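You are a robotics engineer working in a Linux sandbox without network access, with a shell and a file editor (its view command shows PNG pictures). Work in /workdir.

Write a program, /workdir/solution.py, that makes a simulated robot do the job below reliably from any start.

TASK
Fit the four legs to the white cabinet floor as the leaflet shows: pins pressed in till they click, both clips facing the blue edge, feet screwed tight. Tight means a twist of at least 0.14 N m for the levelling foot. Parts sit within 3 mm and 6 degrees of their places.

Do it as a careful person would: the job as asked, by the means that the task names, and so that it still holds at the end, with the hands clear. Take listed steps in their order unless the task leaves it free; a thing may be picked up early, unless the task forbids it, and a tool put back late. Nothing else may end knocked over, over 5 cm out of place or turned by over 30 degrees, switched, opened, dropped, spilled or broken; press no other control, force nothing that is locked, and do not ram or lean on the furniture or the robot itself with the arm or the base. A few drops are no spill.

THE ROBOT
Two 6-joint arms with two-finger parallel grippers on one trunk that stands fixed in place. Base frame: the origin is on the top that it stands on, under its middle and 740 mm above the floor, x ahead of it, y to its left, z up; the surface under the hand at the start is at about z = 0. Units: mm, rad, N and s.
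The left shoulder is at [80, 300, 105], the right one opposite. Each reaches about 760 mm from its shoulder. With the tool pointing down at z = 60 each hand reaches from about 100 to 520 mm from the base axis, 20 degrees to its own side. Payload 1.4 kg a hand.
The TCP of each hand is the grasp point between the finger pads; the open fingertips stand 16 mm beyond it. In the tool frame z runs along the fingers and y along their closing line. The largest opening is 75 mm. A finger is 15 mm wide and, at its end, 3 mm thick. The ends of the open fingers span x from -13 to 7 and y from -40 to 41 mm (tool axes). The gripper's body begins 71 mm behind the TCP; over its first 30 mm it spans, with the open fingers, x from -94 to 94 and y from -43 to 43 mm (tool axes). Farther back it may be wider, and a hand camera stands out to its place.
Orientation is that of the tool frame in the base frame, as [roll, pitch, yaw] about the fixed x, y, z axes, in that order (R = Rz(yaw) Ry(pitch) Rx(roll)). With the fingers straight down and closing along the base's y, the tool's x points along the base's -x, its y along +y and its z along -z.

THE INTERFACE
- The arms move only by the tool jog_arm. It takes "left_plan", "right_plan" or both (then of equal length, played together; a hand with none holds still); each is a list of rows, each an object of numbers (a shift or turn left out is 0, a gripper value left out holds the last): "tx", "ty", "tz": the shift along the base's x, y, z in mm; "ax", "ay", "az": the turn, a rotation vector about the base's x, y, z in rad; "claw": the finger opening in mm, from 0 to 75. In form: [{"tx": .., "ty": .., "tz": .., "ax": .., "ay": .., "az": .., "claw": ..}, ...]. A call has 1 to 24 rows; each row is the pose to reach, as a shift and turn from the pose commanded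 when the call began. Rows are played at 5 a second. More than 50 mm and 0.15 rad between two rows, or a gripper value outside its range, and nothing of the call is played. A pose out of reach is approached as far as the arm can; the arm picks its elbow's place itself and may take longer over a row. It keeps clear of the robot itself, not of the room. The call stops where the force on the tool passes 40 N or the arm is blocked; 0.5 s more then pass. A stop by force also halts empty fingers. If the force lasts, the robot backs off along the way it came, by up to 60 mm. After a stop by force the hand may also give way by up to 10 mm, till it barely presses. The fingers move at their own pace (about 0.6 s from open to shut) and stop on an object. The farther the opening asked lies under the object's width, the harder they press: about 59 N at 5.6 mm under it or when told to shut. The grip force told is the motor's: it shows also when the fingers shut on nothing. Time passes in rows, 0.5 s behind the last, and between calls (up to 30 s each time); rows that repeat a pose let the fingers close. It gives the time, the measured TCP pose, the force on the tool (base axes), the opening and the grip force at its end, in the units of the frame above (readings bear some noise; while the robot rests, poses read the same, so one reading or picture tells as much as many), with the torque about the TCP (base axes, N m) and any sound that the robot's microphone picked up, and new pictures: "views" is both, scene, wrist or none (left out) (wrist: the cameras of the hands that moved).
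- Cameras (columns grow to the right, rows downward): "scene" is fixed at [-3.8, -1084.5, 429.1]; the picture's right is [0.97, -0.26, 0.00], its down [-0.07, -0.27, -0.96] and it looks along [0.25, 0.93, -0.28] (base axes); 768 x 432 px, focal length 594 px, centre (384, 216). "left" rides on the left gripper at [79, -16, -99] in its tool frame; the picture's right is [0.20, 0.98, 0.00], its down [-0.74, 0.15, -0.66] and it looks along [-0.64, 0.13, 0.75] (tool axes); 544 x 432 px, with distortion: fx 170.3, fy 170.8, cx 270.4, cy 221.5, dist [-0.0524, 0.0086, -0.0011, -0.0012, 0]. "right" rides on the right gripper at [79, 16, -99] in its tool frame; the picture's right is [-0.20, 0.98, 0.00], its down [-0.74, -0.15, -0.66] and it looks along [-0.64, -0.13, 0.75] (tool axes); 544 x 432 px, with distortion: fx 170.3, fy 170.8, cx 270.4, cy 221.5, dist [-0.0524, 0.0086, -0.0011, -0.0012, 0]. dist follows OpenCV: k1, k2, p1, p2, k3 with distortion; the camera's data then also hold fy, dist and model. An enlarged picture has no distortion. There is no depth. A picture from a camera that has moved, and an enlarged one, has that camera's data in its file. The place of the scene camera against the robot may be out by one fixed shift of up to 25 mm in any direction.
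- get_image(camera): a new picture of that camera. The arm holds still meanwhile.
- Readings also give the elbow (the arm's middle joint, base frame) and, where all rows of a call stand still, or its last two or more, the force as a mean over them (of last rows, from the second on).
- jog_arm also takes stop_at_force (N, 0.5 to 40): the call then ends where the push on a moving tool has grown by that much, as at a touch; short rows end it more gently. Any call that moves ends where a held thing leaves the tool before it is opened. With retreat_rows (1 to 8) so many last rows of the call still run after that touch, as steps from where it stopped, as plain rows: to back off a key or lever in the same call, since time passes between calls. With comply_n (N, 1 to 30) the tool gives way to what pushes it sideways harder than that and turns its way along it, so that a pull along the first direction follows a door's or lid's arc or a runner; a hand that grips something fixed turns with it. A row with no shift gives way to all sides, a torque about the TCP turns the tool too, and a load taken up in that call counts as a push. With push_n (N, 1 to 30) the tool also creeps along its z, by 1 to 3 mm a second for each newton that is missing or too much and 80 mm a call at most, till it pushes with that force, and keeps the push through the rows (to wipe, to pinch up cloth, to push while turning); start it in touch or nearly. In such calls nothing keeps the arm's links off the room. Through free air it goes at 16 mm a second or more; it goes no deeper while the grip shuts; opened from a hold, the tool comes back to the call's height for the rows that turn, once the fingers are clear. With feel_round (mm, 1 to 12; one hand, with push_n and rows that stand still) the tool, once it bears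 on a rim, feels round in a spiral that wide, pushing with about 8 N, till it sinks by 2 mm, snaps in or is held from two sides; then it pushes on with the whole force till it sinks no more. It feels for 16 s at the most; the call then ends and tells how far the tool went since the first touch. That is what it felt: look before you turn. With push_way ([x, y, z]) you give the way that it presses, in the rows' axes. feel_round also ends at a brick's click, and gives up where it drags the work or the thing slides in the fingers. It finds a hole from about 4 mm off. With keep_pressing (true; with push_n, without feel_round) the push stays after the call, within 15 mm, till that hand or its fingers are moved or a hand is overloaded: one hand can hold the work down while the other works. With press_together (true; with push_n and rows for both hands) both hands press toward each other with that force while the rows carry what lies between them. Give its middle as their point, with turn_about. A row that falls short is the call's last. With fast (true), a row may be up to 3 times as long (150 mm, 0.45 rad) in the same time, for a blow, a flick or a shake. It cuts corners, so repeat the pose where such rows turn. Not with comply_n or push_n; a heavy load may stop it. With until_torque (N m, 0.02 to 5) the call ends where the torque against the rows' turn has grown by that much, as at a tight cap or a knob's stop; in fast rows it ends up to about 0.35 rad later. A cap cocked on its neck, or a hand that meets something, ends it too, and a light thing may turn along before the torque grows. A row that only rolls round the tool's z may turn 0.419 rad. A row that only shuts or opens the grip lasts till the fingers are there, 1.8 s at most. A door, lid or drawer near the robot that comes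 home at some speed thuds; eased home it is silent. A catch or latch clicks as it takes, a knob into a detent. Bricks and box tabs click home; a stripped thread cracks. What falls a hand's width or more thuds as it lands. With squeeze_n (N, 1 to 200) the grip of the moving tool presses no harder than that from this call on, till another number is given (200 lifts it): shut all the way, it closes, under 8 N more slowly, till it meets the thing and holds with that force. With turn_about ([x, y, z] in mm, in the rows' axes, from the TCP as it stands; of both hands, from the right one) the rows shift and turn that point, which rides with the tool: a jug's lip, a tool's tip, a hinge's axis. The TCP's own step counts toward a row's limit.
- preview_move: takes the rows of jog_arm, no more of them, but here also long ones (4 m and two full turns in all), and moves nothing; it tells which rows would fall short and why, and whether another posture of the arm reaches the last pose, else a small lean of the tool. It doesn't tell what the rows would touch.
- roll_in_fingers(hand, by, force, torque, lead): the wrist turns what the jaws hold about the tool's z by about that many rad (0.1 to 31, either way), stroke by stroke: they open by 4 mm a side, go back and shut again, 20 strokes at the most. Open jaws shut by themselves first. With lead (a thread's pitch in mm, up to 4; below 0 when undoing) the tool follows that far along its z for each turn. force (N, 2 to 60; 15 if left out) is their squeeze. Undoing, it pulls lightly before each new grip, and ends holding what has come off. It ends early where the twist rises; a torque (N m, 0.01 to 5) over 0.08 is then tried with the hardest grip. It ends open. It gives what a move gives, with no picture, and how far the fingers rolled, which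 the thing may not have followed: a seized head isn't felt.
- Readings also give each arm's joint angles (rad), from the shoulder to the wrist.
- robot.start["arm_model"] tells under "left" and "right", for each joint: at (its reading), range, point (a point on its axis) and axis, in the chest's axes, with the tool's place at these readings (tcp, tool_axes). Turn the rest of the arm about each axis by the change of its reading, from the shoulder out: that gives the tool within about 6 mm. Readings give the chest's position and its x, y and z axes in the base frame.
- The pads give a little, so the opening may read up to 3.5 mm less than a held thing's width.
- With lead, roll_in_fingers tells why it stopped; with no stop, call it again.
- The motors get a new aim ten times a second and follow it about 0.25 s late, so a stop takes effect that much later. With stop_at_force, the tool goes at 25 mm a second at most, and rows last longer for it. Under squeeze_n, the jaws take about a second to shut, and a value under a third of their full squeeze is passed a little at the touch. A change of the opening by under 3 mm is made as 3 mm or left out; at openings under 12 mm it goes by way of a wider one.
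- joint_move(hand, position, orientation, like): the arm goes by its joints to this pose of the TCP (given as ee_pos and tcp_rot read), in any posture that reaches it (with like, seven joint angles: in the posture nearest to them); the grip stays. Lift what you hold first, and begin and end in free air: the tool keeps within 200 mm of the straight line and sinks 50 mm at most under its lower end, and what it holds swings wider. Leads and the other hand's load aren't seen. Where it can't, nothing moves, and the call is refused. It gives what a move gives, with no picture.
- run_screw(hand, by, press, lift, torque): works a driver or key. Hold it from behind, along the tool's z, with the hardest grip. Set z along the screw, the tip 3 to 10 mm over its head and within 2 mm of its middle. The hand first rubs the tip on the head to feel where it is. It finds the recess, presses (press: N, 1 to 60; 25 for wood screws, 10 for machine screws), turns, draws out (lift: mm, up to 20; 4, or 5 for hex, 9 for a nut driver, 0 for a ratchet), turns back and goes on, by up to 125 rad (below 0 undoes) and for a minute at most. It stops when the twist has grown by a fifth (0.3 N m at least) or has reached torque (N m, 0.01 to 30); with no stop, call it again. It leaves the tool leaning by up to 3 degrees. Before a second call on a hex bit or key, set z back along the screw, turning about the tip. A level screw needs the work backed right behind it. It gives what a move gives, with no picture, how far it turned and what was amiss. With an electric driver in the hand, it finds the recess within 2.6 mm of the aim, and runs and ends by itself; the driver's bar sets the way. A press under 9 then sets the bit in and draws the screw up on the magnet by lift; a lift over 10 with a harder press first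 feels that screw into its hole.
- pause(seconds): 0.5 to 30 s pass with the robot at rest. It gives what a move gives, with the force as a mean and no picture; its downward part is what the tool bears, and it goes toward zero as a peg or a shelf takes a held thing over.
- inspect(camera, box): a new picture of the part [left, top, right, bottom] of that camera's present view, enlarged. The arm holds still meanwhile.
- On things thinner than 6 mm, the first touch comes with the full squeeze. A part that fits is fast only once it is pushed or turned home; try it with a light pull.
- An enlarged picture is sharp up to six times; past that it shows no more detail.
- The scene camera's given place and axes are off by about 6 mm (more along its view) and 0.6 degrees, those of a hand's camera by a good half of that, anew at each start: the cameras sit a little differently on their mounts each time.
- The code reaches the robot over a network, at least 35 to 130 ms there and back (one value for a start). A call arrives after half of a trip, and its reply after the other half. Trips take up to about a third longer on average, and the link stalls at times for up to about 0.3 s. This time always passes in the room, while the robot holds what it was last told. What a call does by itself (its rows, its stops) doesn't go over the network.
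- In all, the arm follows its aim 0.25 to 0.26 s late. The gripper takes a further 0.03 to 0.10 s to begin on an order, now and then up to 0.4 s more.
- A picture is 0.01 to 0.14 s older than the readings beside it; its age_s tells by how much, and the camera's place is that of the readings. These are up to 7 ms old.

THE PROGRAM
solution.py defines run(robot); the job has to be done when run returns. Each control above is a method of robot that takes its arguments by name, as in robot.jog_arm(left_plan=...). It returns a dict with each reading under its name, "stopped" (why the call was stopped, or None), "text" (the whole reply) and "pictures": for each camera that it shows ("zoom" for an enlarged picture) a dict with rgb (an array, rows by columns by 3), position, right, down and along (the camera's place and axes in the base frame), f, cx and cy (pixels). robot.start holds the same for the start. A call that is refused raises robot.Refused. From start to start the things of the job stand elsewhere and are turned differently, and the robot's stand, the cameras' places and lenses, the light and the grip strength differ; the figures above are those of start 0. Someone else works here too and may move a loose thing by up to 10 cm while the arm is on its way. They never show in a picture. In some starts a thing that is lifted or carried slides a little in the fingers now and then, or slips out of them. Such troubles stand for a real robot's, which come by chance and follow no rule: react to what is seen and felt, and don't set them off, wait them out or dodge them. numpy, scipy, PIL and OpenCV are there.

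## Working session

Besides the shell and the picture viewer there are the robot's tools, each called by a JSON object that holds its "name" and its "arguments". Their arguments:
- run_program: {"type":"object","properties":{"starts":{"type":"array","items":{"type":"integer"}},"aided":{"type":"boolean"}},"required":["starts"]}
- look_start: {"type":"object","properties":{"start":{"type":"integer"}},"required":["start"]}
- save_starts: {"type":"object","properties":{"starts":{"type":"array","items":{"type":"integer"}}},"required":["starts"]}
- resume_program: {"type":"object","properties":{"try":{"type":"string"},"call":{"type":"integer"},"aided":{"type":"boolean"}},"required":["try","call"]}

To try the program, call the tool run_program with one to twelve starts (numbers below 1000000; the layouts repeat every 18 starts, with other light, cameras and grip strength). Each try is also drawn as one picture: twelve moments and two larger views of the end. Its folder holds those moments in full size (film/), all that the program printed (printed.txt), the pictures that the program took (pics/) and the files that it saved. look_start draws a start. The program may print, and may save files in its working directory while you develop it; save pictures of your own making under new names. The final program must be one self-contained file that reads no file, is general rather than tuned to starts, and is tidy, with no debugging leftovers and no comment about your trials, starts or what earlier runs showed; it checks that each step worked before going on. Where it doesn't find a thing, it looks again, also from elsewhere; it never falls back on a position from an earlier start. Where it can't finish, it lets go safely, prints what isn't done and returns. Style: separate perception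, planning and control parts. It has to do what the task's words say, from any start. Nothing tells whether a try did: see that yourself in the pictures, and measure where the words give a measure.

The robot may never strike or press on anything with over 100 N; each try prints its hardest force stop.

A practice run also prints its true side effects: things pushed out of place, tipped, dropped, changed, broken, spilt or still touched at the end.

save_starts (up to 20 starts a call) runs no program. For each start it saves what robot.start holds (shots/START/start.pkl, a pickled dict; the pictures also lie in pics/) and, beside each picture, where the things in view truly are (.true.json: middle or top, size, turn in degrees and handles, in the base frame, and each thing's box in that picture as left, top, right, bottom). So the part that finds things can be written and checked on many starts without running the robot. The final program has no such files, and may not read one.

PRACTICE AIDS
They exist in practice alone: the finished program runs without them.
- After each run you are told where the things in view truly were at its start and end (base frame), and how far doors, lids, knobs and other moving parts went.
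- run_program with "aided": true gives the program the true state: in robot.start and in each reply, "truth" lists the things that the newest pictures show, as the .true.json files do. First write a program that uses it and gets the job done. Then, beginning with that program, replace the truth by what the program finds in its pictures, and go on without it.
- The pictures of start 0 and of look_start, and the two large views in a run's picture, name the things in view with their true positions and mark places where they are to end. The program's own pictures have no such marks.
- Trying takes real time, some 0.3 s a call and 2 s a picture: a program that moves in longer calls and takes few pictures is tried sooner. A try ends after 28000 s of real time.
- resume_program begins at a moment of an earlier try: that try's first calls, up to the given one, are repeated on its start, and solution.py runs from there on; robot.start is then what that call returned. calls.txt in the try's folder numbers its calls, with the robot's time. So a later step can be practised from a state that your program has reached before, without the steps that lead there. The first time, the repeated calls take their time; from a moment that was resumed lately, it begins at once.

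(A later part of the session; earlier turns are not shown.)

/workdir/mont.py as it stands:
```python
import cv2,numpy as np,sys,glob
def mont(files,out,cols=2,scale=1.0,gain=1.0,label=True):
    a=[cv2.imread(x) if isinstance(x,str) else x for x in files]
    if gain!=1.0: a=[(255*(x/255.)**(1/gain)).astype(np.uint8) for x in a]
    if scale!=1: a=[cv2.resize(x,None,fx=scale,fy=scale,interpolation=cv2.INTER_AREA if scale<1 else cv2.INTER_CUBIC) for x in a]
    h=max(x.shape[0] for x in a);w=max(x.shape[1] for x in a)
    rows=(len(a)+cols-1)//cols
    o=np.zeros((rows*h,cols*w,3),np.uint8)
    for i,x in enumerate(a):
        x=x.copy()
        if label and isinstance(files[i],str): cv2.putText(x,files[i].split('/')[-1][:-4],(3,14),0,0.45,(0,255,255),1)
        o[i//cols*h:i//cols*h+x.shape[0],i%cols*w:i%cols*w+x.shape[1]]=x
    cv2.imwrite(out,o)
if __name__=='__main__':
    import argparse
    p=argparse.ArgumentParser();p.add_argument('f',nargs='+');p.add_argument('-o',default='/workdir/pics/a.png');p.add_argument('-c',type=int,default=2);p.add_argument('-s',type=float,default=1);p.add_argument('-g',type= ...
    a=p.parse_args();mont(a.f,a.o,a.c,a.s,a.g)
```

{"name": "run_program", "arguments": {"starts": [576,577,580,581,584,585,588,589,590,591,592,593], "aided": false}}

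```text
start 576: the program ran to its end; ended at 1322 s after 776 calls; force stops 0; side effects: none; picture: runs/038_start576/film.png
truly, at the start (base frame, mm): cabinet floor middle [307.0, 57.0, 9.0], turned -90.0 degrees; leg socket middle [178.0, 241.0, 18.0], turned -75.0 degrees; leg tube middle [371.0, 272.0, 40.0], turned -110.0 degrees; toe kick clip middle [258.0, -152.0, 7.0], turned -82.0 degrees; leg socket middle [214.0, 330.0, 18.0], turned -75.0 degrees; leg tube middle [362.0, 368.0, 40.0], turned -80.0 degrees; toe kick clip middle [253.0, -272.0, 7.0], turned -98.0 degrees; leg socket middle [287.0, 235.0, 18.0], turned -92.0 degrees; leg tube middle [430.0, 234.0, 40.0], turned -117.0 degrees; leg socket middle [292.0, 356.0, 18.0], turned -94.0 degrees; leg tube middle [423.0, 324.0, 40.0], turned -96.0 degrees; locking pin middle [195.0, -116.0, 27.0], turned -90.0 degrees; levelling foot middle [346.0, -141.0, 19.0], turned -110.0 degrees; locking pin middle [195.0, -162.0, 27.0], turned -90.0 degrees; levelling foot middle [346.0, -265.0, 19.0], turned -90.0 degrees; locking pin middle [195.0, -208.0, 27.0], turned -90.0 degrees
truly, at the end (base frame, mm): cabinet floor middle [307.0, 57.0, 9.0], turned -90.0 degrees; leg socket middle [223.0, -27.0, 25.0], turned -67.0 degrees; leg tube middle [223.0, -27.0, 63.0], turned 24.0 degrees; toe kick clip middle [220.0, 143.0, 49.0], turned -89.0 degrees; leg socket middle [224.0, 143.0, 25.0], turned -104.0 degrees; leg tube middle [225.0, 143.0, 63.0], turned -158.0 degrees; toe kick clip middle [218.0, -27.0, 49.0], turned -90.0 degrees; leg socket middle [393.0, -28.0, 25.0], turned 108.0 degrees; leg tube middle [393.0, -28.0, 63.0], turned 40.0 degrees; levelling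 foot middle [393.0, 141.0, 98.0], turned -114.0 degrees; levelling foot middle [223.0, -27.0, 98.0], turned -79.0 degrees; levelling foot middle [225.0, 143.0, 98.0], turned -59.0 degrees; levelling foot middle [393.0, -28.0, 98.0], turned 114.0 degrees; red pipe middle [205.0, -363.0, 41.0], turned -90.0 degrees; blue pipe middle [255.0, -363.0, 41.0], turned -90.0 degrees; knurled nut middle [210.0, -435.0, 12.0], turned -90.0 degrees
All four legs are fitted.

start 577: the program ran to its end; ended at 1246 s after 721 calls; force stops 1, the hardest at 40 N; side effects: none; picture: runs/038_start577/film.png
truly, at the start (base frame, mm): cabinet floor middle [262.0, 300.0, 9.0], turned -90.0 degrees; leg socket middle [55.0, 469.0, 18.0], turned -101.0 degrees; leg tube middle [303.0, 545.0, 40.0], turned -83.0 degrees; toe kick clip middle [212.0, 120.0, 7.0], turned -99.0 degrees; leg socket middle [135.0, 561.0, 18.0], turned -78.0 degrees; leg tube middle [321.0, 601.0, 40.0], turned -92.0 degrees; toe kick clip middle [217.0, 34.0, 7.0], turned -102.0 degrees; leg socket middle [226.0, 510.0, 18.0], turned -78.0 degrees; leg tube middle [315.0, 491.0, 40.0], turned -89.0 degrees; leg socket middle [233.0, 602.0, 18.0], turned -112.0 degrees; leg tube middle [445.0, 613.0, 40.0], turned -97.0 degrees; locking pin middle [145.0, 134.0, 27.0], turned -90.0 degrees; levelling foot middle [303.0, 120.0, 19.0], turned -92.0 degrees; locking pin middle [145.0, 88.0, 27.0], turned -90.0 degrees; levelling foot middle [301.0, -2.0, 19.0], turned -62.0 degrees; locking pin middle [145.0, 42.0, 27.0], turned -90.0 degrees
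truly, at the end (base frame, mm): cabinet floor middle [261.0, 300.0, 9.0], turned -90.0 degrees; leg socket middle [177.0, 215.0, 25.0], turned 148.0 degrees; leg tube middle [176.0, 215.0, 63.0], turned 176.0 degrees; toe kick clip middle [174.0, 384.0, 49.0], turned -90.0 degrees; leg socket middle [178.0, 385.0, 25.0], turned -108.0 degrees; leg tube middle [179.0, 384.0, 63.0], turned 162.0 degrees; toe kick clip middle [171.0, 215.0, 49.0], turned -89.0 degrees; leg socket middle [347.0, 214.0, 25.0], turned 179.0 degrees; leg socket middle [348.0, 384.0, 25.0], turned 79.0 degrees; leg tube middle [346.0, 213.0, 63.0], turned 179.0 degrees; levelling foot middle [346.0, 213.0, 98.0], turned 103.0 degrees; levelling foot middle [176.0, 215.0, 98.0], turned -55.0 degrees; levelling foot middle [179.0, 384.0, 98.0], turned 33.0 degrees; levelling foot middle [347.0, 383.0, 98.0], turned -23.0 degrees; knurled nut middle [232.0, -185.0, 12.0], turned -90.0 degrees; knurled nut middle [160.0, -185.0, 12.0], turned -90.0 degrees
All four legs are fitted.

start 580: the program ran to its end; ended at 1160 s after 709 calls; force stops 0; side effects: none; picture: runs/038_start580/film.png
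truly, at the start (base frame, mm): cabinet floor middle [296.0, 358.0, 9.0], turned -88.0 degrees; leg socket middle [101.0, 461.0, 18.0], turned -66.0 degrees; leg tube middle [368.0, 578.0, 40.0], turned -103.0 degrees; toe kick clip middle [272.0, 177.0, 7.0], turned -96.0 degrees; leg socket middle [132.0, 628.0, 18.0], turned -61.0 degrees; leg tube middle [367.0, 671.0, 40.0], turned -98.0 degrees; toe kick clip middle [270.0, 85.0, 7.0], turned -90.0 degrees; leg socket middle [238.0, 560.0, 18.0], turned -70.0 degrees; leg tube middle [447.0, 550.0, 40.0], turned -74.0 degrees; leg socket middle [256.0, 645.0, 18.0], turned -121.0 degrees; leg tube middle [440.0, 617.0, 40.0], turned -96.0 degrees; locking pin middle [195.0, 184.0, 27.0], turned -90.0 degrees; levelling foot middle [356.0, 169.0, 19.0], turned -101.0 degrees; locking pin middle [195.0, 138.0, 27.0], turned -90.0 degrees; levelling foot middle [342.0, 63.0, 19.0], turned -96.0 degrees; levelling foot middle [495.0, 155.0, 19.0], turned -95.0 degrees
truly, at the end (base frame, mm): cabinet floor middle [295.0, 358.0, 9.0], turned -89.0 degrees; leg socket middle [214.0, 270.0, 25.0], turned -162.0 degrees; leg tube middle [211.0, 441.0, 63.0], turned -32.0 degrees; toe kick clip middle [206.0, 441.0, 49.0], turned -87.0 degrees; leg socket middle [210.0, 441.0, 25.0], turned -31.0 degrees; leg tube middle [215.0, 270.0, 63.0], turned 167.0 degrees; toe kick clip middle [210.0, 270.0, 49.0], turned -88.0 degrees; leg socket middle [383.0, 275.0, 25.0], turned -130.0 degrees; leg tube middle [383.0, 274.0, 63.0], turned -133.0 degrees; leg socket middle [379.0, 445.0, 25.0], turned -64.0 degrees; leg tube middle [379.0, 444.0, 63.0], turned -163.0 degrees; levelling foot middle [211.0, 441.0,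 98.0], turned -42.0 degrees; levelling foot middle [215.0, 270.0, 98.0], turned -112.0 degrees; levelling foot middle [383.0, 274.0, 98.0], turned -106.0 degrees; levelling foot middle [379.0, 444.0, 98.0], turned -92.0 degrees; knurled nut middle [210.0, -135.0, 12.0], turned -90.0 degrees
All four legs are fitted.

start 581: the program ran to its end; ended at 1284 s after 751 calls; force stops 0; side effects: none; picture: runs/038_start581/film.png
truly, at the start (base frame, mm): cabinet floor middle [273.0, 64.0, 9.0], turned -87.0 degrees; leg socket middle [181.0, 268.0, 18.0], turned -93.0 degrees; leg tube middle [383.0, 278.0, 40.0], turned -82.0 degrees; toe kick clip middle [272.0, -148.0, 7.0], turned -84.0 degrees; leg socket middle [208.0, 358.0, 18.0], turned -61.0 degrees; leg tube middle [379.0, 338.0, 40.0], turned -98.0 degrees; toe kick clip middle [318.0, -274.0, 7.0], turned -107.0 degrees; leg socket middle [301.0, 266.0, 18.0], turned -104.0 degrees; leg tube middle [444.0, 282.0, 40.0], turned -101.0 degrees; leg socket middle [298.0, 348.0, 18.0], turned -97.0 degrees; leg tube middle [435.0, 371.0, 40.0], turned -78.0 degrees; locking pin middle [195.0, -116.0, 27.0], turned -90.0 degrees; levelling foot middle [359.0, -126.0, 19.0], turned -89.0 degrees; locking pin middle [195.0, -162.0, 27.0], turned -90.0 degrees; levelling foot middle [348.0, -198.0, 19.0], turned -92.0 degrees; locking pin middle [195.0, -208.0, 27.0], turned -90.0 degrees
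truly, at the end (base frame, mm): cabinet floor middle [273.0, 65.0, 9.0], turned -86.0 degrees; leg socket middle [184.0, 144.0, 25.0], turned -170.0 degrees; leg tube middle [195.0, -25.0, 63.0], turned 125.0 degrees; toe kick clip middle [181.0, 144.0, 49.0], turned -85.0 degrees; leg socket middle [195.0, -26.0, 25.0], turned -103.0 degrees; leg tube middle [185.0, 144.0, 63.0], turned 130.0 degrees; toe kick clip middle [191.0, -26.0, 49.0], turned -85.0 degrees; leg socket middle [364.0, -14.0, 25.0], turned -29.0 degrees; leg tube middle [364.0, -14.0, 63.0], turned 155.0 degrees; leg socket middle [353.0, 155.0, 25.0], turned -34.0 degrees; leg tube middle [352.0, 154.0, 63.0], turned 169.0 degrees; levelling foot middle [352.0, 154.0, 98.0], turned -74.0 degrees; levelling foot middle [195.0, -25.0, 98.0], turned -176.0 degrees; levelling foot middle [364.0, -14.0, 98.0], turned -162.0 degrees; levelling foot middle [185.0, 144.0, 98.0], turned -53.0 degrees; red pipe middle [205.0, -363.0, 41.0], turned -90.0 degrees
All four legs are fitted.

start 584: the program ran to its end; ended at 1090 s after 675 calls; force stops 0; side effects: none; picture: runs/038_start584/film.png
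truly, at the start (base frame, mm): cabinet floor middle [313.0, 369.0, 9.0], turned -89.0 degrees; leg socket middle [91.0, 520.0, 18.0], turned -81.0 degrees; leg tube middle [366.0, 569.0, 40.0], turned -82.0 degrees; toe kick clip middle [276.0, 189.0, 7.0], turned -98.0 degrees; leg socket middle [108.0, 600.0, 18.0], turned -90.0 degrees; leg tube middle [378.0, 651.0, 40.0], turned -75.0 degrees; toe kick clip middle [275.0, 44.0, 7.0], turned -84.0 degrees; leg socket middle [231.0, 568.0, 18.0], turned -105.0 degrees; leg tube middle [484.0, 563.0, 40.0], turned -106.0 degrees; leg socket middle [296.0, 670.0, 18.0], turned -99.0 degrees; leg tube middle [563.0, 578.0, 40.0], turned -103.0 degrees; locking pin middle [195.0, 184.0, 27.0], turned -90.0 degrees; levelling foot middle [356.0, 155.0, 19.0], turned -93.0 degrees; locking pin middle [195.0, 138.0, 27.0], turned -90.0 degrees; levelling foot middle [356.0, 53.0, 19.0], turned -93.0 degrees; locking pin middle [195.0, 92.0, 27.0], turned -90.0 degrees
truly, at the end (base frame, mm): cabinet floor middle [313.0, 369.0, 9.0], turned -89.0 degrees; leg socket middle [229.0, 283.0, 25.0], turned -175.0 degrees; leg tube middle [229.0, 282.0, 63.0], turned 124.0 degrees; toe kick clip middle [223.0, 452.0, 49.0], turned -87.0 degrees; leg socket middle [228.0, 453.0, 25.0], turned -131.0 degrees; leg tube middle [228.0, 452.0, 63.0], turned -107.0 degrees; toe kick clip middle [224.0, 283.0, 49.0], turned -88.0 degrees; leg socket middle [399.0, 284.0, 25.0], turned -164.0 degrees; leg tube middle [398.0, 454.0, 63.0], turned -126.0 degrees; leg socket middle [398.0, 454.0, 25.0], turned -149.0 degrees; leg tube middle [399.0, 283.0, 63.0], turned -134.0 degrees; levelling foot middle [228.0, 452.0, 98.0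], turned -38.0 degrees; levelling foot middle [229.0, 282.0, 98.0], turned -79.0 degrees; levelling foot middle [398.0, 454.0, 98.0], turned -63.0 degrees; levelling foot middle [399.0, 283.0, 98.0], turned -76.0 degrees; knurled nut middle [210.0, -135.0, 12.0], turned -90.0 degrees
All four legs are fitted.

start 585: the program ran to its end; ended at 1246 s after 747 calls; force stops 0; side effects: none; picture: runs/038_start585/film.png
truly, at the start (base frame, mm): cabinet floor middle [316.0, 162.0, 9.0], turned -98.0 degrees; leg socket middle [150.0, 371.0, 18.0], turned -83.0 degrees; leg tube middle [372.0, 372.0, 40.0], turned -100.0 degrees; toe kick clip middle [265.0, -35.0, 7.0], turned -93.0 degrees; leg socket middle [156.0, 459.0, 18.0], turned -74.0 degrees; leg tube middle [366.0, 463.0, 40.0], turned -83.0 degrees; toe kick clip middle [260.0, -143.0, 7.0], turned -103.0 degrees; leg socket middle [290.0, 367.0, 18.0], turned -82.0 degrees; leg tube middle [452.0, 368.0, 40.0], turned -125.0 degrees; leg socket middle [247.0, 438.0, 18.0], turned -88.0 degrees; leg tube middle [445.0, 468.0, 40.0], turned -74.0 degrees; locking pin middle [195.0, -16.0, 27.0], turned -90.0 degrees; levelling foot middle [343.0, -44.0, 19.0], turned -97.0 degrees; locking pin middle [195.0, -62.0, 27.0], turned -90.0 degrees; levelling foot middle [346.0, -124.0, 19.0], turned -75.0 degrees; locking pin middle [195.0, -108.0, 27.0], turned -90.0 degrees
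truly, at the end (base frame, mm): cabinet floor middle [317.0, 162.0, 9.0], turned -98.0 degrees; leg socket middle [222.0, 90.0, 25.0], turned -124.0 degrees; toe kick clip middle [219.0, 91.0, 49.0], turned -97.0 degrees; leg socket middle [246.0, 258.0, 25.0], turned -92.0 degrees; leg tube middle [247.0, 258.0, 63.0], turned -124.0 degrees; toe kick clip middle [243.0, 259.0, 49.0], turned -97.0 degrees; leg socket middle [413.0, 234.0, 25.0], turned -41.0 degrees; leg tube middle [413.0, 234.0, 63.0], turned 139.0 degrees; leg socket middle [390.0, 66.0, 25.0], turned 168.0 degrees; leg tube middle [391.0, 66.0, 63.0], turned -140.0 degrees; levelling foot middle [247.0, 258.0, 98.0], turned -92.0 degrees; levelling foot middle [391.0, 66.0, 98.0], turned -66.0 degrees; levelling foot middle [413.0, 234.0, 98.0], turned -95.0 degrees; levelling foot middle [223.0, 90.0, 98.0], turned -68.0 degrees; knurled nut middle [210.0, -335.0, 12.0], turned -90.0 degrees; knurled nut middle [282.0, -335.0, 12.0], turned -90.0 degrees
All four legs are fitted.

start 588: the program ran to its end; ended at 1188 s after 712 calls; force stops 0; side effects: none; picture: runs/038_start588/film.png
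truly, at the start (base frame, mm): cabinet floor middle [286.0, 256.0, 9.0], turned -91.0 degrees; leg socket middle [170.0, 450.0, 18.0], turned -90.0 degrees; leg tube middle [352.0, 497.0, 40.0], turned -91.0 degrees; toe kick clip middle [274.0, 71.0, 7.0], turned -92.0 degrees; leg socket middle [99.0, 451.0, 18.0], turned -96.0 degrees; leg tube middle [492.0, 447.0, 40.0], turned -100.0 degrees; toe kick clip middle [267.0, -61.0, 7.0], turned -97.0 degrees; leg socket middle [251.0, 449.0, 18.0], turned -107.0 degrees; leg tube middle [433.0, 429.0, 40.0], turned -108.0 degrees; leg socket middle [261.0, 541.0, 18.0], turned -98.0 degrees; leg tube middle [567.0, 469.0, 40.0], turned -71.0 degrees; locking pin middle [195.0, 84.0, 27.0], turned -90.0 degrees; levelling foot middle [359.0, 66.0, 19.0], turned -76.0 degrees; locking pin middle [195.0, 38.0, 27.0], turned -90.0 degrees; levelling foot middle [344.0, -26.0, 19.0], turned -89.0 degrees; locking pin middle [195.0, -8.0, 27.0], turned -90.0 degrees
truly, at the end (base frame, mm): cabinet floor middle [286.0, 256.0, 9.0], turned -91.0 degrees; leg socket middle [204.0, 342.0, 25.0], turned -113.0 degrees; leg tube middle [205.0, 342.0, 63.0], turned 157.0 degrees; toe kick clip middle [201.0, 342.0, 49.0], turned -92.0 degrees; leg socket middle [200.0, 173.0, 25.0], turned 118.0 degrees; leg tube middle [374.0, 338.0, 63.0], turned 96.0 degrees; toe kick clip middle [194.0, 173.0, 49.0], turned -92.0 degrees; leg socket middle [370.0, 169.0, 25.0], turned 140.0 degrees; leg tube middle [199.0, 172.0, 63.0], turned -158.0 degrees; leg socket middle [374.0, 338.0, 25.0], turned -75.0 degrees; leg tube middle [369.0, 168.0, 63.0], turned -100.0 degrees; levelling foot middle [369.0, 168.0, 98.0], turned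 151.0 degrees; levelling foot middle [199.0, 172.0, 98.0], turned -49.0 degrees; levelling foot middle [374.0, 338.0, 98.0], turned -109.0 degrees; levelling foot middle [205.0, 342.0, 98.0], turned -115.0 degrees; knurled nut middle [282.0, -235.0, 12.0], turned -90.0 degrees
All four legs are fitted.

start 589: the program ran to its end; ended at 1355 s after 817 calls; force stops 0; side effects: none; picture: runs/038_start589/film.png
truly, at the start (base frame, mm): cabinet floor middle [288.0, 58.0, 9.0], turned -94.0 degrees; leg socket middle [216.0, 262.0, 18.0], turned -91.0 degrees; leg tube middle [354.0, 266.0, 40.0], turned -88.0 degrees; toe kick clip middle [277.0, -143.0, 7.0], turned -72.0 degrees; leg socket middle [206.0, 353.0, 18.0], turned -81.0 degrees; leg tube middle [367.0, 330.0, 40.0], turned -92.0 degrees; toe kick clip middle [257.0, -241.0, 7.0], turned -96.0 degrees; leg socket middle [289.0, 250.0, 18.0], turned -94.0 degrees; leg tube middle [443.0, 240.0, 40.0], turned -107.0 degrees; leg socket middle [282.0, 356.0, 18.0], turned -83.0 degrees; leg tube middle [440.0, 301.0, 40.0], turned -60.0 degrees; locking pin middle [195.0, -116.0, 27.0], turned -90.0 degrees; levelling foot middle [359.0, -155.0, 19.0], turned -92.0 degrees; levelling foot middle [344.0, -244.0, 19.0], turned -74.0 degrees; levelling foot middle [444.0, -157.0, 19.0], turned -95.0 degrees; locking pin middle [195.0, -254.0, 27.0], turned -90.0 degrees
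truly, at the end (base frame, mm): cabinet floor middle [288.0, 59.0, 9.0], turned -94.0 degrees; leg socket middle [211.0, 149.0, 25.0], turned -133.0 degrees; leg tube middle [199.0, -20.0, 63.0], turned -97.0 degrees; toe kick clip middle [207.0, 150.0, 49.0], turned -92.0 degrees; leg socket middle [198.0, -20.0, 25.0], turned -120.0 degrees; leg tube middle [212.0, 150.0, 63.0], turned -170.0 degrees; toe kick clip middle [195.0, -20.0, 49.0], turned -93.0 degrees; leg socket middle [367.0, -33.0, 25.0], turned 69.0 degrees; leg tube middle [367.0, -34.0, 63.0], turned -127.0 degrees; levelling foot middle [379.0, 136.0, 98.0], turned -80.0 degrees; levelling foot middle [199.0, -20.0, 98.0], turned 175.0 degrees; levelling foot middle [367.0, -34.0, 98.0], turned -86.0 degrees; levelling foot middle [212.0, 150.0, 98.0], turned -24.0 degrees; red pipe middle [205.0, -363.0, 41.0], turned -90.0 degrees; blue pipe middle [255.0, -363.0, 41.0], turned -90.0 degrees; knurled nut middle [210.0, -435.0, 12.0], turned -90.0 degrees
All four legs are fitted.

start 590: the program ran to its end; ended at 1154 s after 697 calls; force stops 0; side effects: none; picture: runs/038_start590/film.png
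truly, at the start (base frame, mm): cabinet floor middle [287.0, 259.0, 9.0], turned -96.0 degrees; leg socket middle [171.0, 465.0, 18.0], turned -102.0 degrees; leg tube middle [358.0, 462.0, 40.0], turned -66.0 degrees; toe kick clip middle [279.0, 41.0, 7.0], turned -84.0 degrees; leg socket middle [86.0, 463.0, 18.0], turned -74.0 degrees; leg tube middle [380.0, 561.0, 40.0], turned -86.0 degrees; toe kick clip middle [257.0, -53.0, 7.0], turned -96.0 degrees; leg socket middle [269.0, 469.0, 18.0], turned -102.0 degrees; leg tube middle [433.0, 453.0, 40.0], turned -106.0 degrees; leg socket middle [232.0, 564.0, 18.0], turned -71.0 degrees; leg tube middle [521.0, 524.0, 40.0], turned -123.0 degrees; locking pin middle [195.0, 84.0, 27.0], turned -90.0 degrees; levelling foot middle [357.0, 47.0, 19.0], turned -78.0 degrees; locking pin middle [195.0, 38.0, 27.0], turned -90.0 degrees; levelling foot middle [341.0, -59.0, 19.0], turned -90.0 degrees; locking pin middle [195.0, -8.0, 27.0], turned -90.0 degrees
truly, at the end (base frame, mm): cabinet floor middle [286.0, 259.0, 9.0], turned -96.0 degrees; leg socket middle [212.0, 352.0, 25.0], turned -135.0 degrees; leg tube middle [195.0, 183.0, 63.0], turned -157.0 degrees; toe kick clip middle [206.0, 353.0, 49.0], turned -98.0 degrees; leg socket middle [194.0, 183.0, 25.0], turned 166.0 degrees; leg tube middle [211.0, 352.0, 63.0], turned -152.0 degrees; toe kick clip middle [191.0, 183.0, 49.0], turned -95.0 degrees; leg socket middle [363.0, 165.0, 25.0], turned 168.0 degrees; leg tube middle [380.0, 333.0, 63.0], turned -103.0 degrees; leg socket middle [381.0, 334.0, 25.0], turned -13.0 degrees; leg tube middle [362.0, 164.0, 63.0], turned 168.0 degrees; levelling foot middle [362.0, 164.0, 98.0],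 turned 49.0 degrees; levelling foot middle [195.0, 183.0, 98.0], turned -176.0 degrees; levelling foot middle [380.0, 333.0, 98.0], turned 175.0 degrees; levelling foot middle [211.0, 352.0, 98.0], turned -138.0 degrees; knurled nut middle [210.0, -235.0, 12.0], turned -90.0 degrees
All four legs are fitted.

start 591: the program ran to its end; ended at 1167 s after 717 calls; force stops 0; side effects: none; picture: runs/038_start591/film.png
truly, at the start (base frame, mm): cabinet floor middle [310.0, 263.0, 9.0], turned -98.0 degrees; leg socket middle [222.0, 475.0, 18.0], turned -95.0 degrees; leg tube middle [371.0, 461.0, 40.0], turned -82.0 degrees; toe kick clip middle [276.0, 72.0, 7.0], turned -86.0 degrees; leg socket middle [104.0, 451.0, 18.0], turned -56.0 degrees; leg tube middle [390.0, 535.0, 40.0], turned -88.0 degrees; toe kick clip middle [264.0, -48.0, 7.0], turned -103.0 degrees; leg socket middle [310.0, 462.0, 18.0], turned -87.0 degrees; leg tube middle [442.0, 491.0, 40.0], turned -84.0 degrees; leg socket middle [288.0, 557.0, 18.0], turned -112.0 degrees; leg tube middle [481.0, 572.0, 40.0], turned -62.0 degrees; locking pin middle [195.0, 84.0, 27.0], turned -90.0 degrees; levelling foot middle [349.0, 48.0, 19.0], turned -78.0 degrees; locking pin middle [195.0, 38.0, 27.0], turned -90.0 degrees; levelling foot middle [347.0, -66.0, 19.0], turned -87.0 degrees; locking pin middle [195.0, -8.0, 27.0], turned -90.0 degrees
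truly, at the end (base frame, mm): cabinet floor middle [310.0, 264.0, 9.0], turned -98.0 degrees; leg socket middle [238.0, 359.0, 25.0], turned -129.0 degrees; leg tube middle [214.0, 190.0, 63.0], turned -146.0 degrees; toe kick clip middle [234.0, 359.0, 49.0], turned -101.0 degrees; leg socket middle [215.0, 190.0, 25.0], turned -165.0 degrees; leg tube middle [238.0, 358.0, 63.0], turned -9.0 degrees; toe kick clip middle [210.0, 191.0, 49.0], turned -96.0 degrees; leg tube middle [383.0, 167.0, 63.0], turned -134.0 degrees; levelling foot middle [238.0, 358.0, 98.0], turned -30.0 degrees; levelling foot middle [214.0, 190.0, 98.0], turned -83.0 degrees; levelling foot middle [383.0, 167.0, 98.0], turned -67.0 degrees; knurled nut middle [210.0, -235.0, 12.0], turned -90.0 degrees; knurled nut middle [282.0, -235.0, 12.0], turned -90.0 degrees; knurled nut middle [354.0, -235.0, 12.0], turned -90.0 degrees; red pipe middle [205.0, -163.0, 41.0], turned -90.0 degrees; blue pipe middle [255.0, -163.0, 41.0], turned -90.0 degrees
All four legs are fitted.

start 592: the program ran to its end; ended at 1500 s after 854 calls; force stops 0; side effects: none; picture: runs/038_start592/film.png
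truly, at the start (base frame, mm): cabinet floor middle [305.0, 68.0, 9.0], turned -84.0 degrees; leg socket middle [199.0, 274.0, 18.0], turned -91.0 degrees; leg tube middle [361.0, 292.0, 40.0], turned -92.0 degrees; toe kick clip middle [256.0, -144.0, 7.0], turned -87.0 degrees; leg socket middle [199.0, 365.0, 18.0], turned -97.0 degrees; leg tube middle [501.0, 221.0, 40.0], turned -88.0 degrees; toe kick clip middle [276.0, -248.0, 7.0], turned -83.0 degrees; leg socket middle [287.0, 266.0, 18.0], turned -94.0 degrees; leg tube middle [443.0, 280.0, 40.0], turned -91.0 degrees; leg socket middle [295.0, 342.0, 18.0], turned -108.0 degrees; leg tube middle [528.0, 327.0, 40.0], turned -99.0 degrees; locking pin middle [195.0, -116.0, 27.0], turned -90.0 degrees; levelling foot middle [346.0, -155.0, 19.0], turned -89.0 degrees; locking pin middle [195.0, -162.0, 27.0], turned -90.0 degrees; levelling foot middle [348.0, -273.0, 19.0], turned -96.0 degrees; locking pin middle [195.0, -208.0, 27.0], turned -90.0 degrees
truly, at the end (base frame, mm): cabinet floor middle [305.0, 68.0, 9.0], turned -84.0 degrees; leg socket middle [212.0, 144.0, 25.0], turned -138.0 degrees; leg tube middle [212.0, 143.0, 63.0], turned 144.0 degrees; toe kick clip middle [207.0, 143.0, 49.0], turned -82.0 degrees; leg tube middle [381.0, 161.0, 63.0], turned -117.0 degrees; leg socket middle [381.0, 161.0, 25.0], turned -6.0 degrees; leg socket middle [400.0, -7.0, 25.0], turned 50.0 degrees; leg tube middle [400.0, -7.0, 63.0], turned 168.0 degrees; levelling foot middle [212.0, 143.0, 98.0], turned -116.0 degrees; levelling foot middle [232.0, -25.0, 98.0], turned -89.0 degrees; levelling foot middle [381.0, 161.0, 98.0], turned -65.0 degrees; levelling foot middle [400.0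, -7.0, 98.0], turned -90.0 degrees; red pipe middle [205.0, -363.0, 41.0], turned -90.0 degrees; blue pipe middle [255.0, -363.0, 41.0], turned -90.0 degrees; knurled nut middle [210.0, -435.0, 12.0], turned -90.0 degrees; red pipe middle [305.0, -363.0, 41.0], turned -90.0 degrees
All four legs are fitted.

start 593: the program ran to its end; ended at 1125 s after 695 calls; force stops 0; side effects: none; picture: runs/038_start593/film.png
truly, at the start (base frame, mm): cabinet floor middle [283.0, 308.0, 9.0], turned -92.0 degrees; leg socket middle [45.0, 454.0, 18.0], turned -90.0 degrees; leg tube middle [308.0, 528.0, 40.0], turned -68.0 degrees; toe kick clip middle [222.0, 129.0, 7.0], turned -87.0 degrees; leg socket middle [96.0, 567.0, 18.0], turned -110.0 degrees; leg tube middle [312.0, 601.0, 40.0], turned -104.0 degrees; toe kick clip middle [225.0, 44.0, 7.0], turned -63.0 degrees; leg tube middle [385.0, 515.0, 40.0], turned -98.0 degrees; leg socket middle [192.0, 603.0, 18.0], turned -85.0 degrees; leg tube middle [397.0, 598.0, 40.0], turned -95.0 degrees; locking pin middle [145.0, 134.0, 27.0], turned -90.0 degrees; levelling foot middle [312.0, 99.0, 19.0], turned -103.0 degrees; locking pin middle [145.0, 88.0, 27.0], turned -90.0 degrees; levelling foot middle [312.0, -14.0, 19.0], turned -103.0 degrees; locking pin middle [145.0, 42.0, 27.0], turned -90.0 degrees; levelling foot middle [440.0, 100.0, 19.0], turned -78.0 degrees
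truly, at the end (base frame, mm): cabinet floor middle [282.0, 308.0, 9.0], turned -92.0 degrees; leg socket middle [195.0, 226.0, 25.0], turned 130.0 degrees; leg tube middle [194.0, 226.0, 63.0], turned 159.0 degrees; toe kick clip middle [197.0, 395.0, 49.0], turned -90.0 degrees; leg socket middle [202.0, 396.0, 25.0], turned -94.0 degrees; leg tube middle [202.0, 395.0, 63.0], turned 134.0 degrees; toe kick clip middle [188.0, 226.0, 49.0], turned -95.0 degrees; leg socket middle [365.0, 219.0, 25.0], turned 173.0 degrees; leg tube middle [365.0, 219.0, 63.0], turned 13.0 degrees; leg socket middle [372.0, 389.0, 25.0], turned 106.0 degrees; leg tube middle [372.0, 388.0, 63.0], turned -143.0 degrees; levelling foot middle [202.0, 395.0, 98.0], turned -36.0 degrees; levelling foot middle [194.0, 226.0, 98.0], turned -122.0 degrees; levelling foot middle [372.0, 388.0, 98.0], turned -42.0 degrees; levelling foot middle [365.0, 219.0, 98.0], turned -104.0 degrees; knurled nut middle [232.0, -185.0, 12.0], turned -90.0 degrees
All four legs are fitted.
```

```bash
cd /workdir; cmp solution.py old/final_v12.py && echo "solution = v12"; python3 - <<'E'
import glob,re
from mont import mont
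key=lambda f:int(f.split('/')[-1].split('_')[0])
P={}
for d in sorted(glob.glob('runs/038_*')):
    fs=P[d[-3:]]=sorted(glob.glob(d+'/pics/*.png'),key=key)[3:]
    s=''.join('z' if 'zoom' in f else 'W' for f in fs)
    print(d[-3:],len(fs),re.sub(r'Wz{3,}',lambda m:'[%d]'%(len(m[0])-1),s))
a=P['591'];ends=[f for f,g in zip(a[1:],a) if key(f)-key(g)>40]
mont(ends[:4]+P['592'][-4:],'pics/e.png',4,.55)
E
```

```text
solution = v12
576 130 WWWWWWWWWWWWWWWWWWWzz[3]WzWzWzWzWzWzWz[4]Wzz[3][3][3][3][3][3][3][3][3][3][3][3][3][3][4][6][5][8]
577 122 WWWWWWWWWWWzWzWzWzWzWzWzzWzWzWzWz[5]Wz[3][3][3][3][3][3][4][4][3][3][3][3][3][3][4][4][4][7]
580 136 WWWWWWWWWW[3]WzWzWzWzWzWzWzzWzWz[3]WzzWzz[4][3][3][3][3][4][4][3][4][3][3][3][3][6][3][5][4][4][9]
581 134 WWWWWWWWWWWWWWWWWW[4]WzWzzWzWzzWzWz[4]WzWz[4][3][3][3][3][3][3][3][4][3][3][3][3]Wz[4][5][5][5][8]
584 126 WWWWWWWWWWWzWzzWzWzWzWzWzWzzWzWz[3]WzWzWz[4][3][3][3][4][3][3][3][3][3][3][3][3][3][5][5][5][7]
585 138 WWWWWWWWWWWWWWWWWWzWzzWzWzWzWzzWzWzWzWzWz[3]WzWz[3][4][3][3][4][3][3][4][3][3][3][3][4][4][4][5][5][10]
588 130 WWWWWWWWWWWzWzWzzWzzWzWzWzWzWzWzzWzzWz[4]WzzWz[4][3][3][3][3][3][4][3][3][3][3][3][3][4][4][4][4][7]
589 137 WWWWWWWWWWWWWWWWWWWzWzWzWzWzWzWzWz[3]Wz[4]WzWz[3][6][3][4][4][3][3][3][3][3][3][3][4][3][4][5][5][8]
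590 124 WWWWWWWWWWWzzWzzWzWzWzWzWzWzWzzWzzWzzWzWz[3][3][3][3][4][3][3][3][3][3][3][3][3][3][4][5][5][8]
591 127 WWWWWWWWWWWzzWzWzWzWzWzzWzzWzWzWzzWzzWzz[3][3][3][3][4][3][4][4][3][3][3][3][5][4][5][5][5][6]
592 142 WWWWWWWWWWWWWWWWWWWzzWzWzWz[3]WzzWzz[4]WzWzWzWWzzWzWWzz[3][3][3][3][3][3][3]Wzz[4][3][3][3][3][3][3][4][4][4][8]
593 121 WWWWWWWWWWzWzzWzWzWzWzWzWzWzzWz[3]WzWzz[3][3][3][3][3][3][3][3][3][3][3][3][3][4][5][4][5][6]
```

View /workdir/pics/e.png

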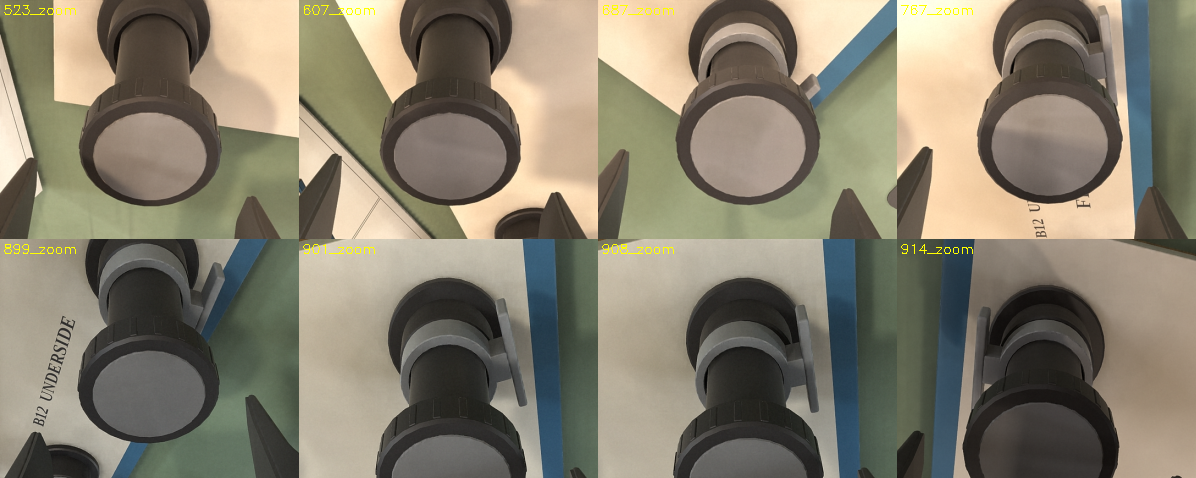

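```bash
cd /workdir; python3 - <<'E'
import glob,re
import numpy as np
from mont import mont
key=lambda f:int(f.split('/')[-1].split('_')[0])
rows=[]
for n,pat,k in (('580',r'Wz{6}(?=W)',-1),('589',r'Wz{6}(?=W)',-1),('581',r'WzWz{4}(?=W)',-1),('592',r'WzzWz{4}(?=W)',-1)):
    fs=sorted(glob.glob(f'runs/038_start{n}/pics/*.png'),key=key)[3:]
    s=''.join('z' if 'zoom' in f else 'W' for f in fs);m=list(re.finditer(pat,s))[k]
    rows+=fs[m.start():m.start()+8]
mont(rows,'pics/e.png',8,.32)
E
```

```text
(no output)
```

View /workdir/pics/e.png

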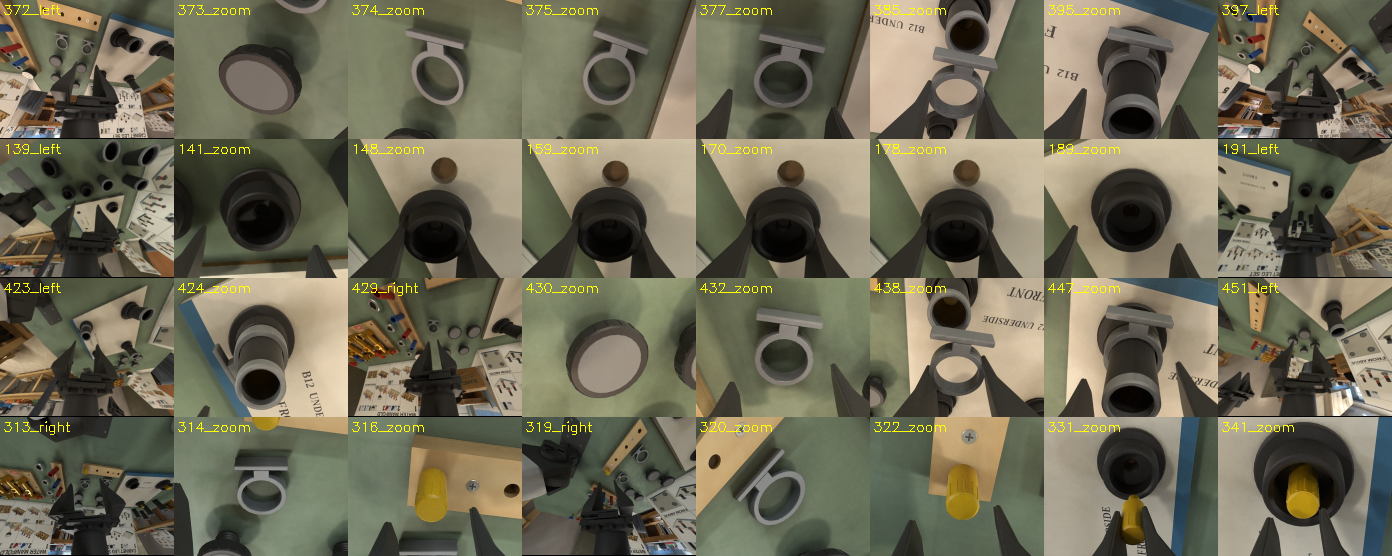

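```bash
cd /workdir; for d in runs/038_*; do cmp -s $d/solution.py solution.py || echo "differs $d"; done; echo checked; grep -n "^import\|^from" solution.py; grep -n -i "open(\|pickle\|truth\|imwrite\|trial\|debug\|todo\|start [0-9]" solution.py; grep -n "print(" solution.py
```

```text
checked
3:import contextlib
4:import copy
5:import functools
6:import itertools
7:from dataclasses import dataclass, replace
9:import cv2
10:import numpy as np
11:from scipy.ndimage import distance_transform_edt, gaussian_filter1d
12:from scipy.optimize import linear_sum_assignment
13:from scipy.sparse import coo_matrix
14:from scipy.sparse.csgraph import dijkstra
15:from scipy.spatial import cKDTree
16:from scipy.spatial.transform import Rotation
2284:            print(f"Stopped: {trouble}")
2286:    print(f"Not done: {', '.join(left)}" if left else "All four legs are fitted.")
```

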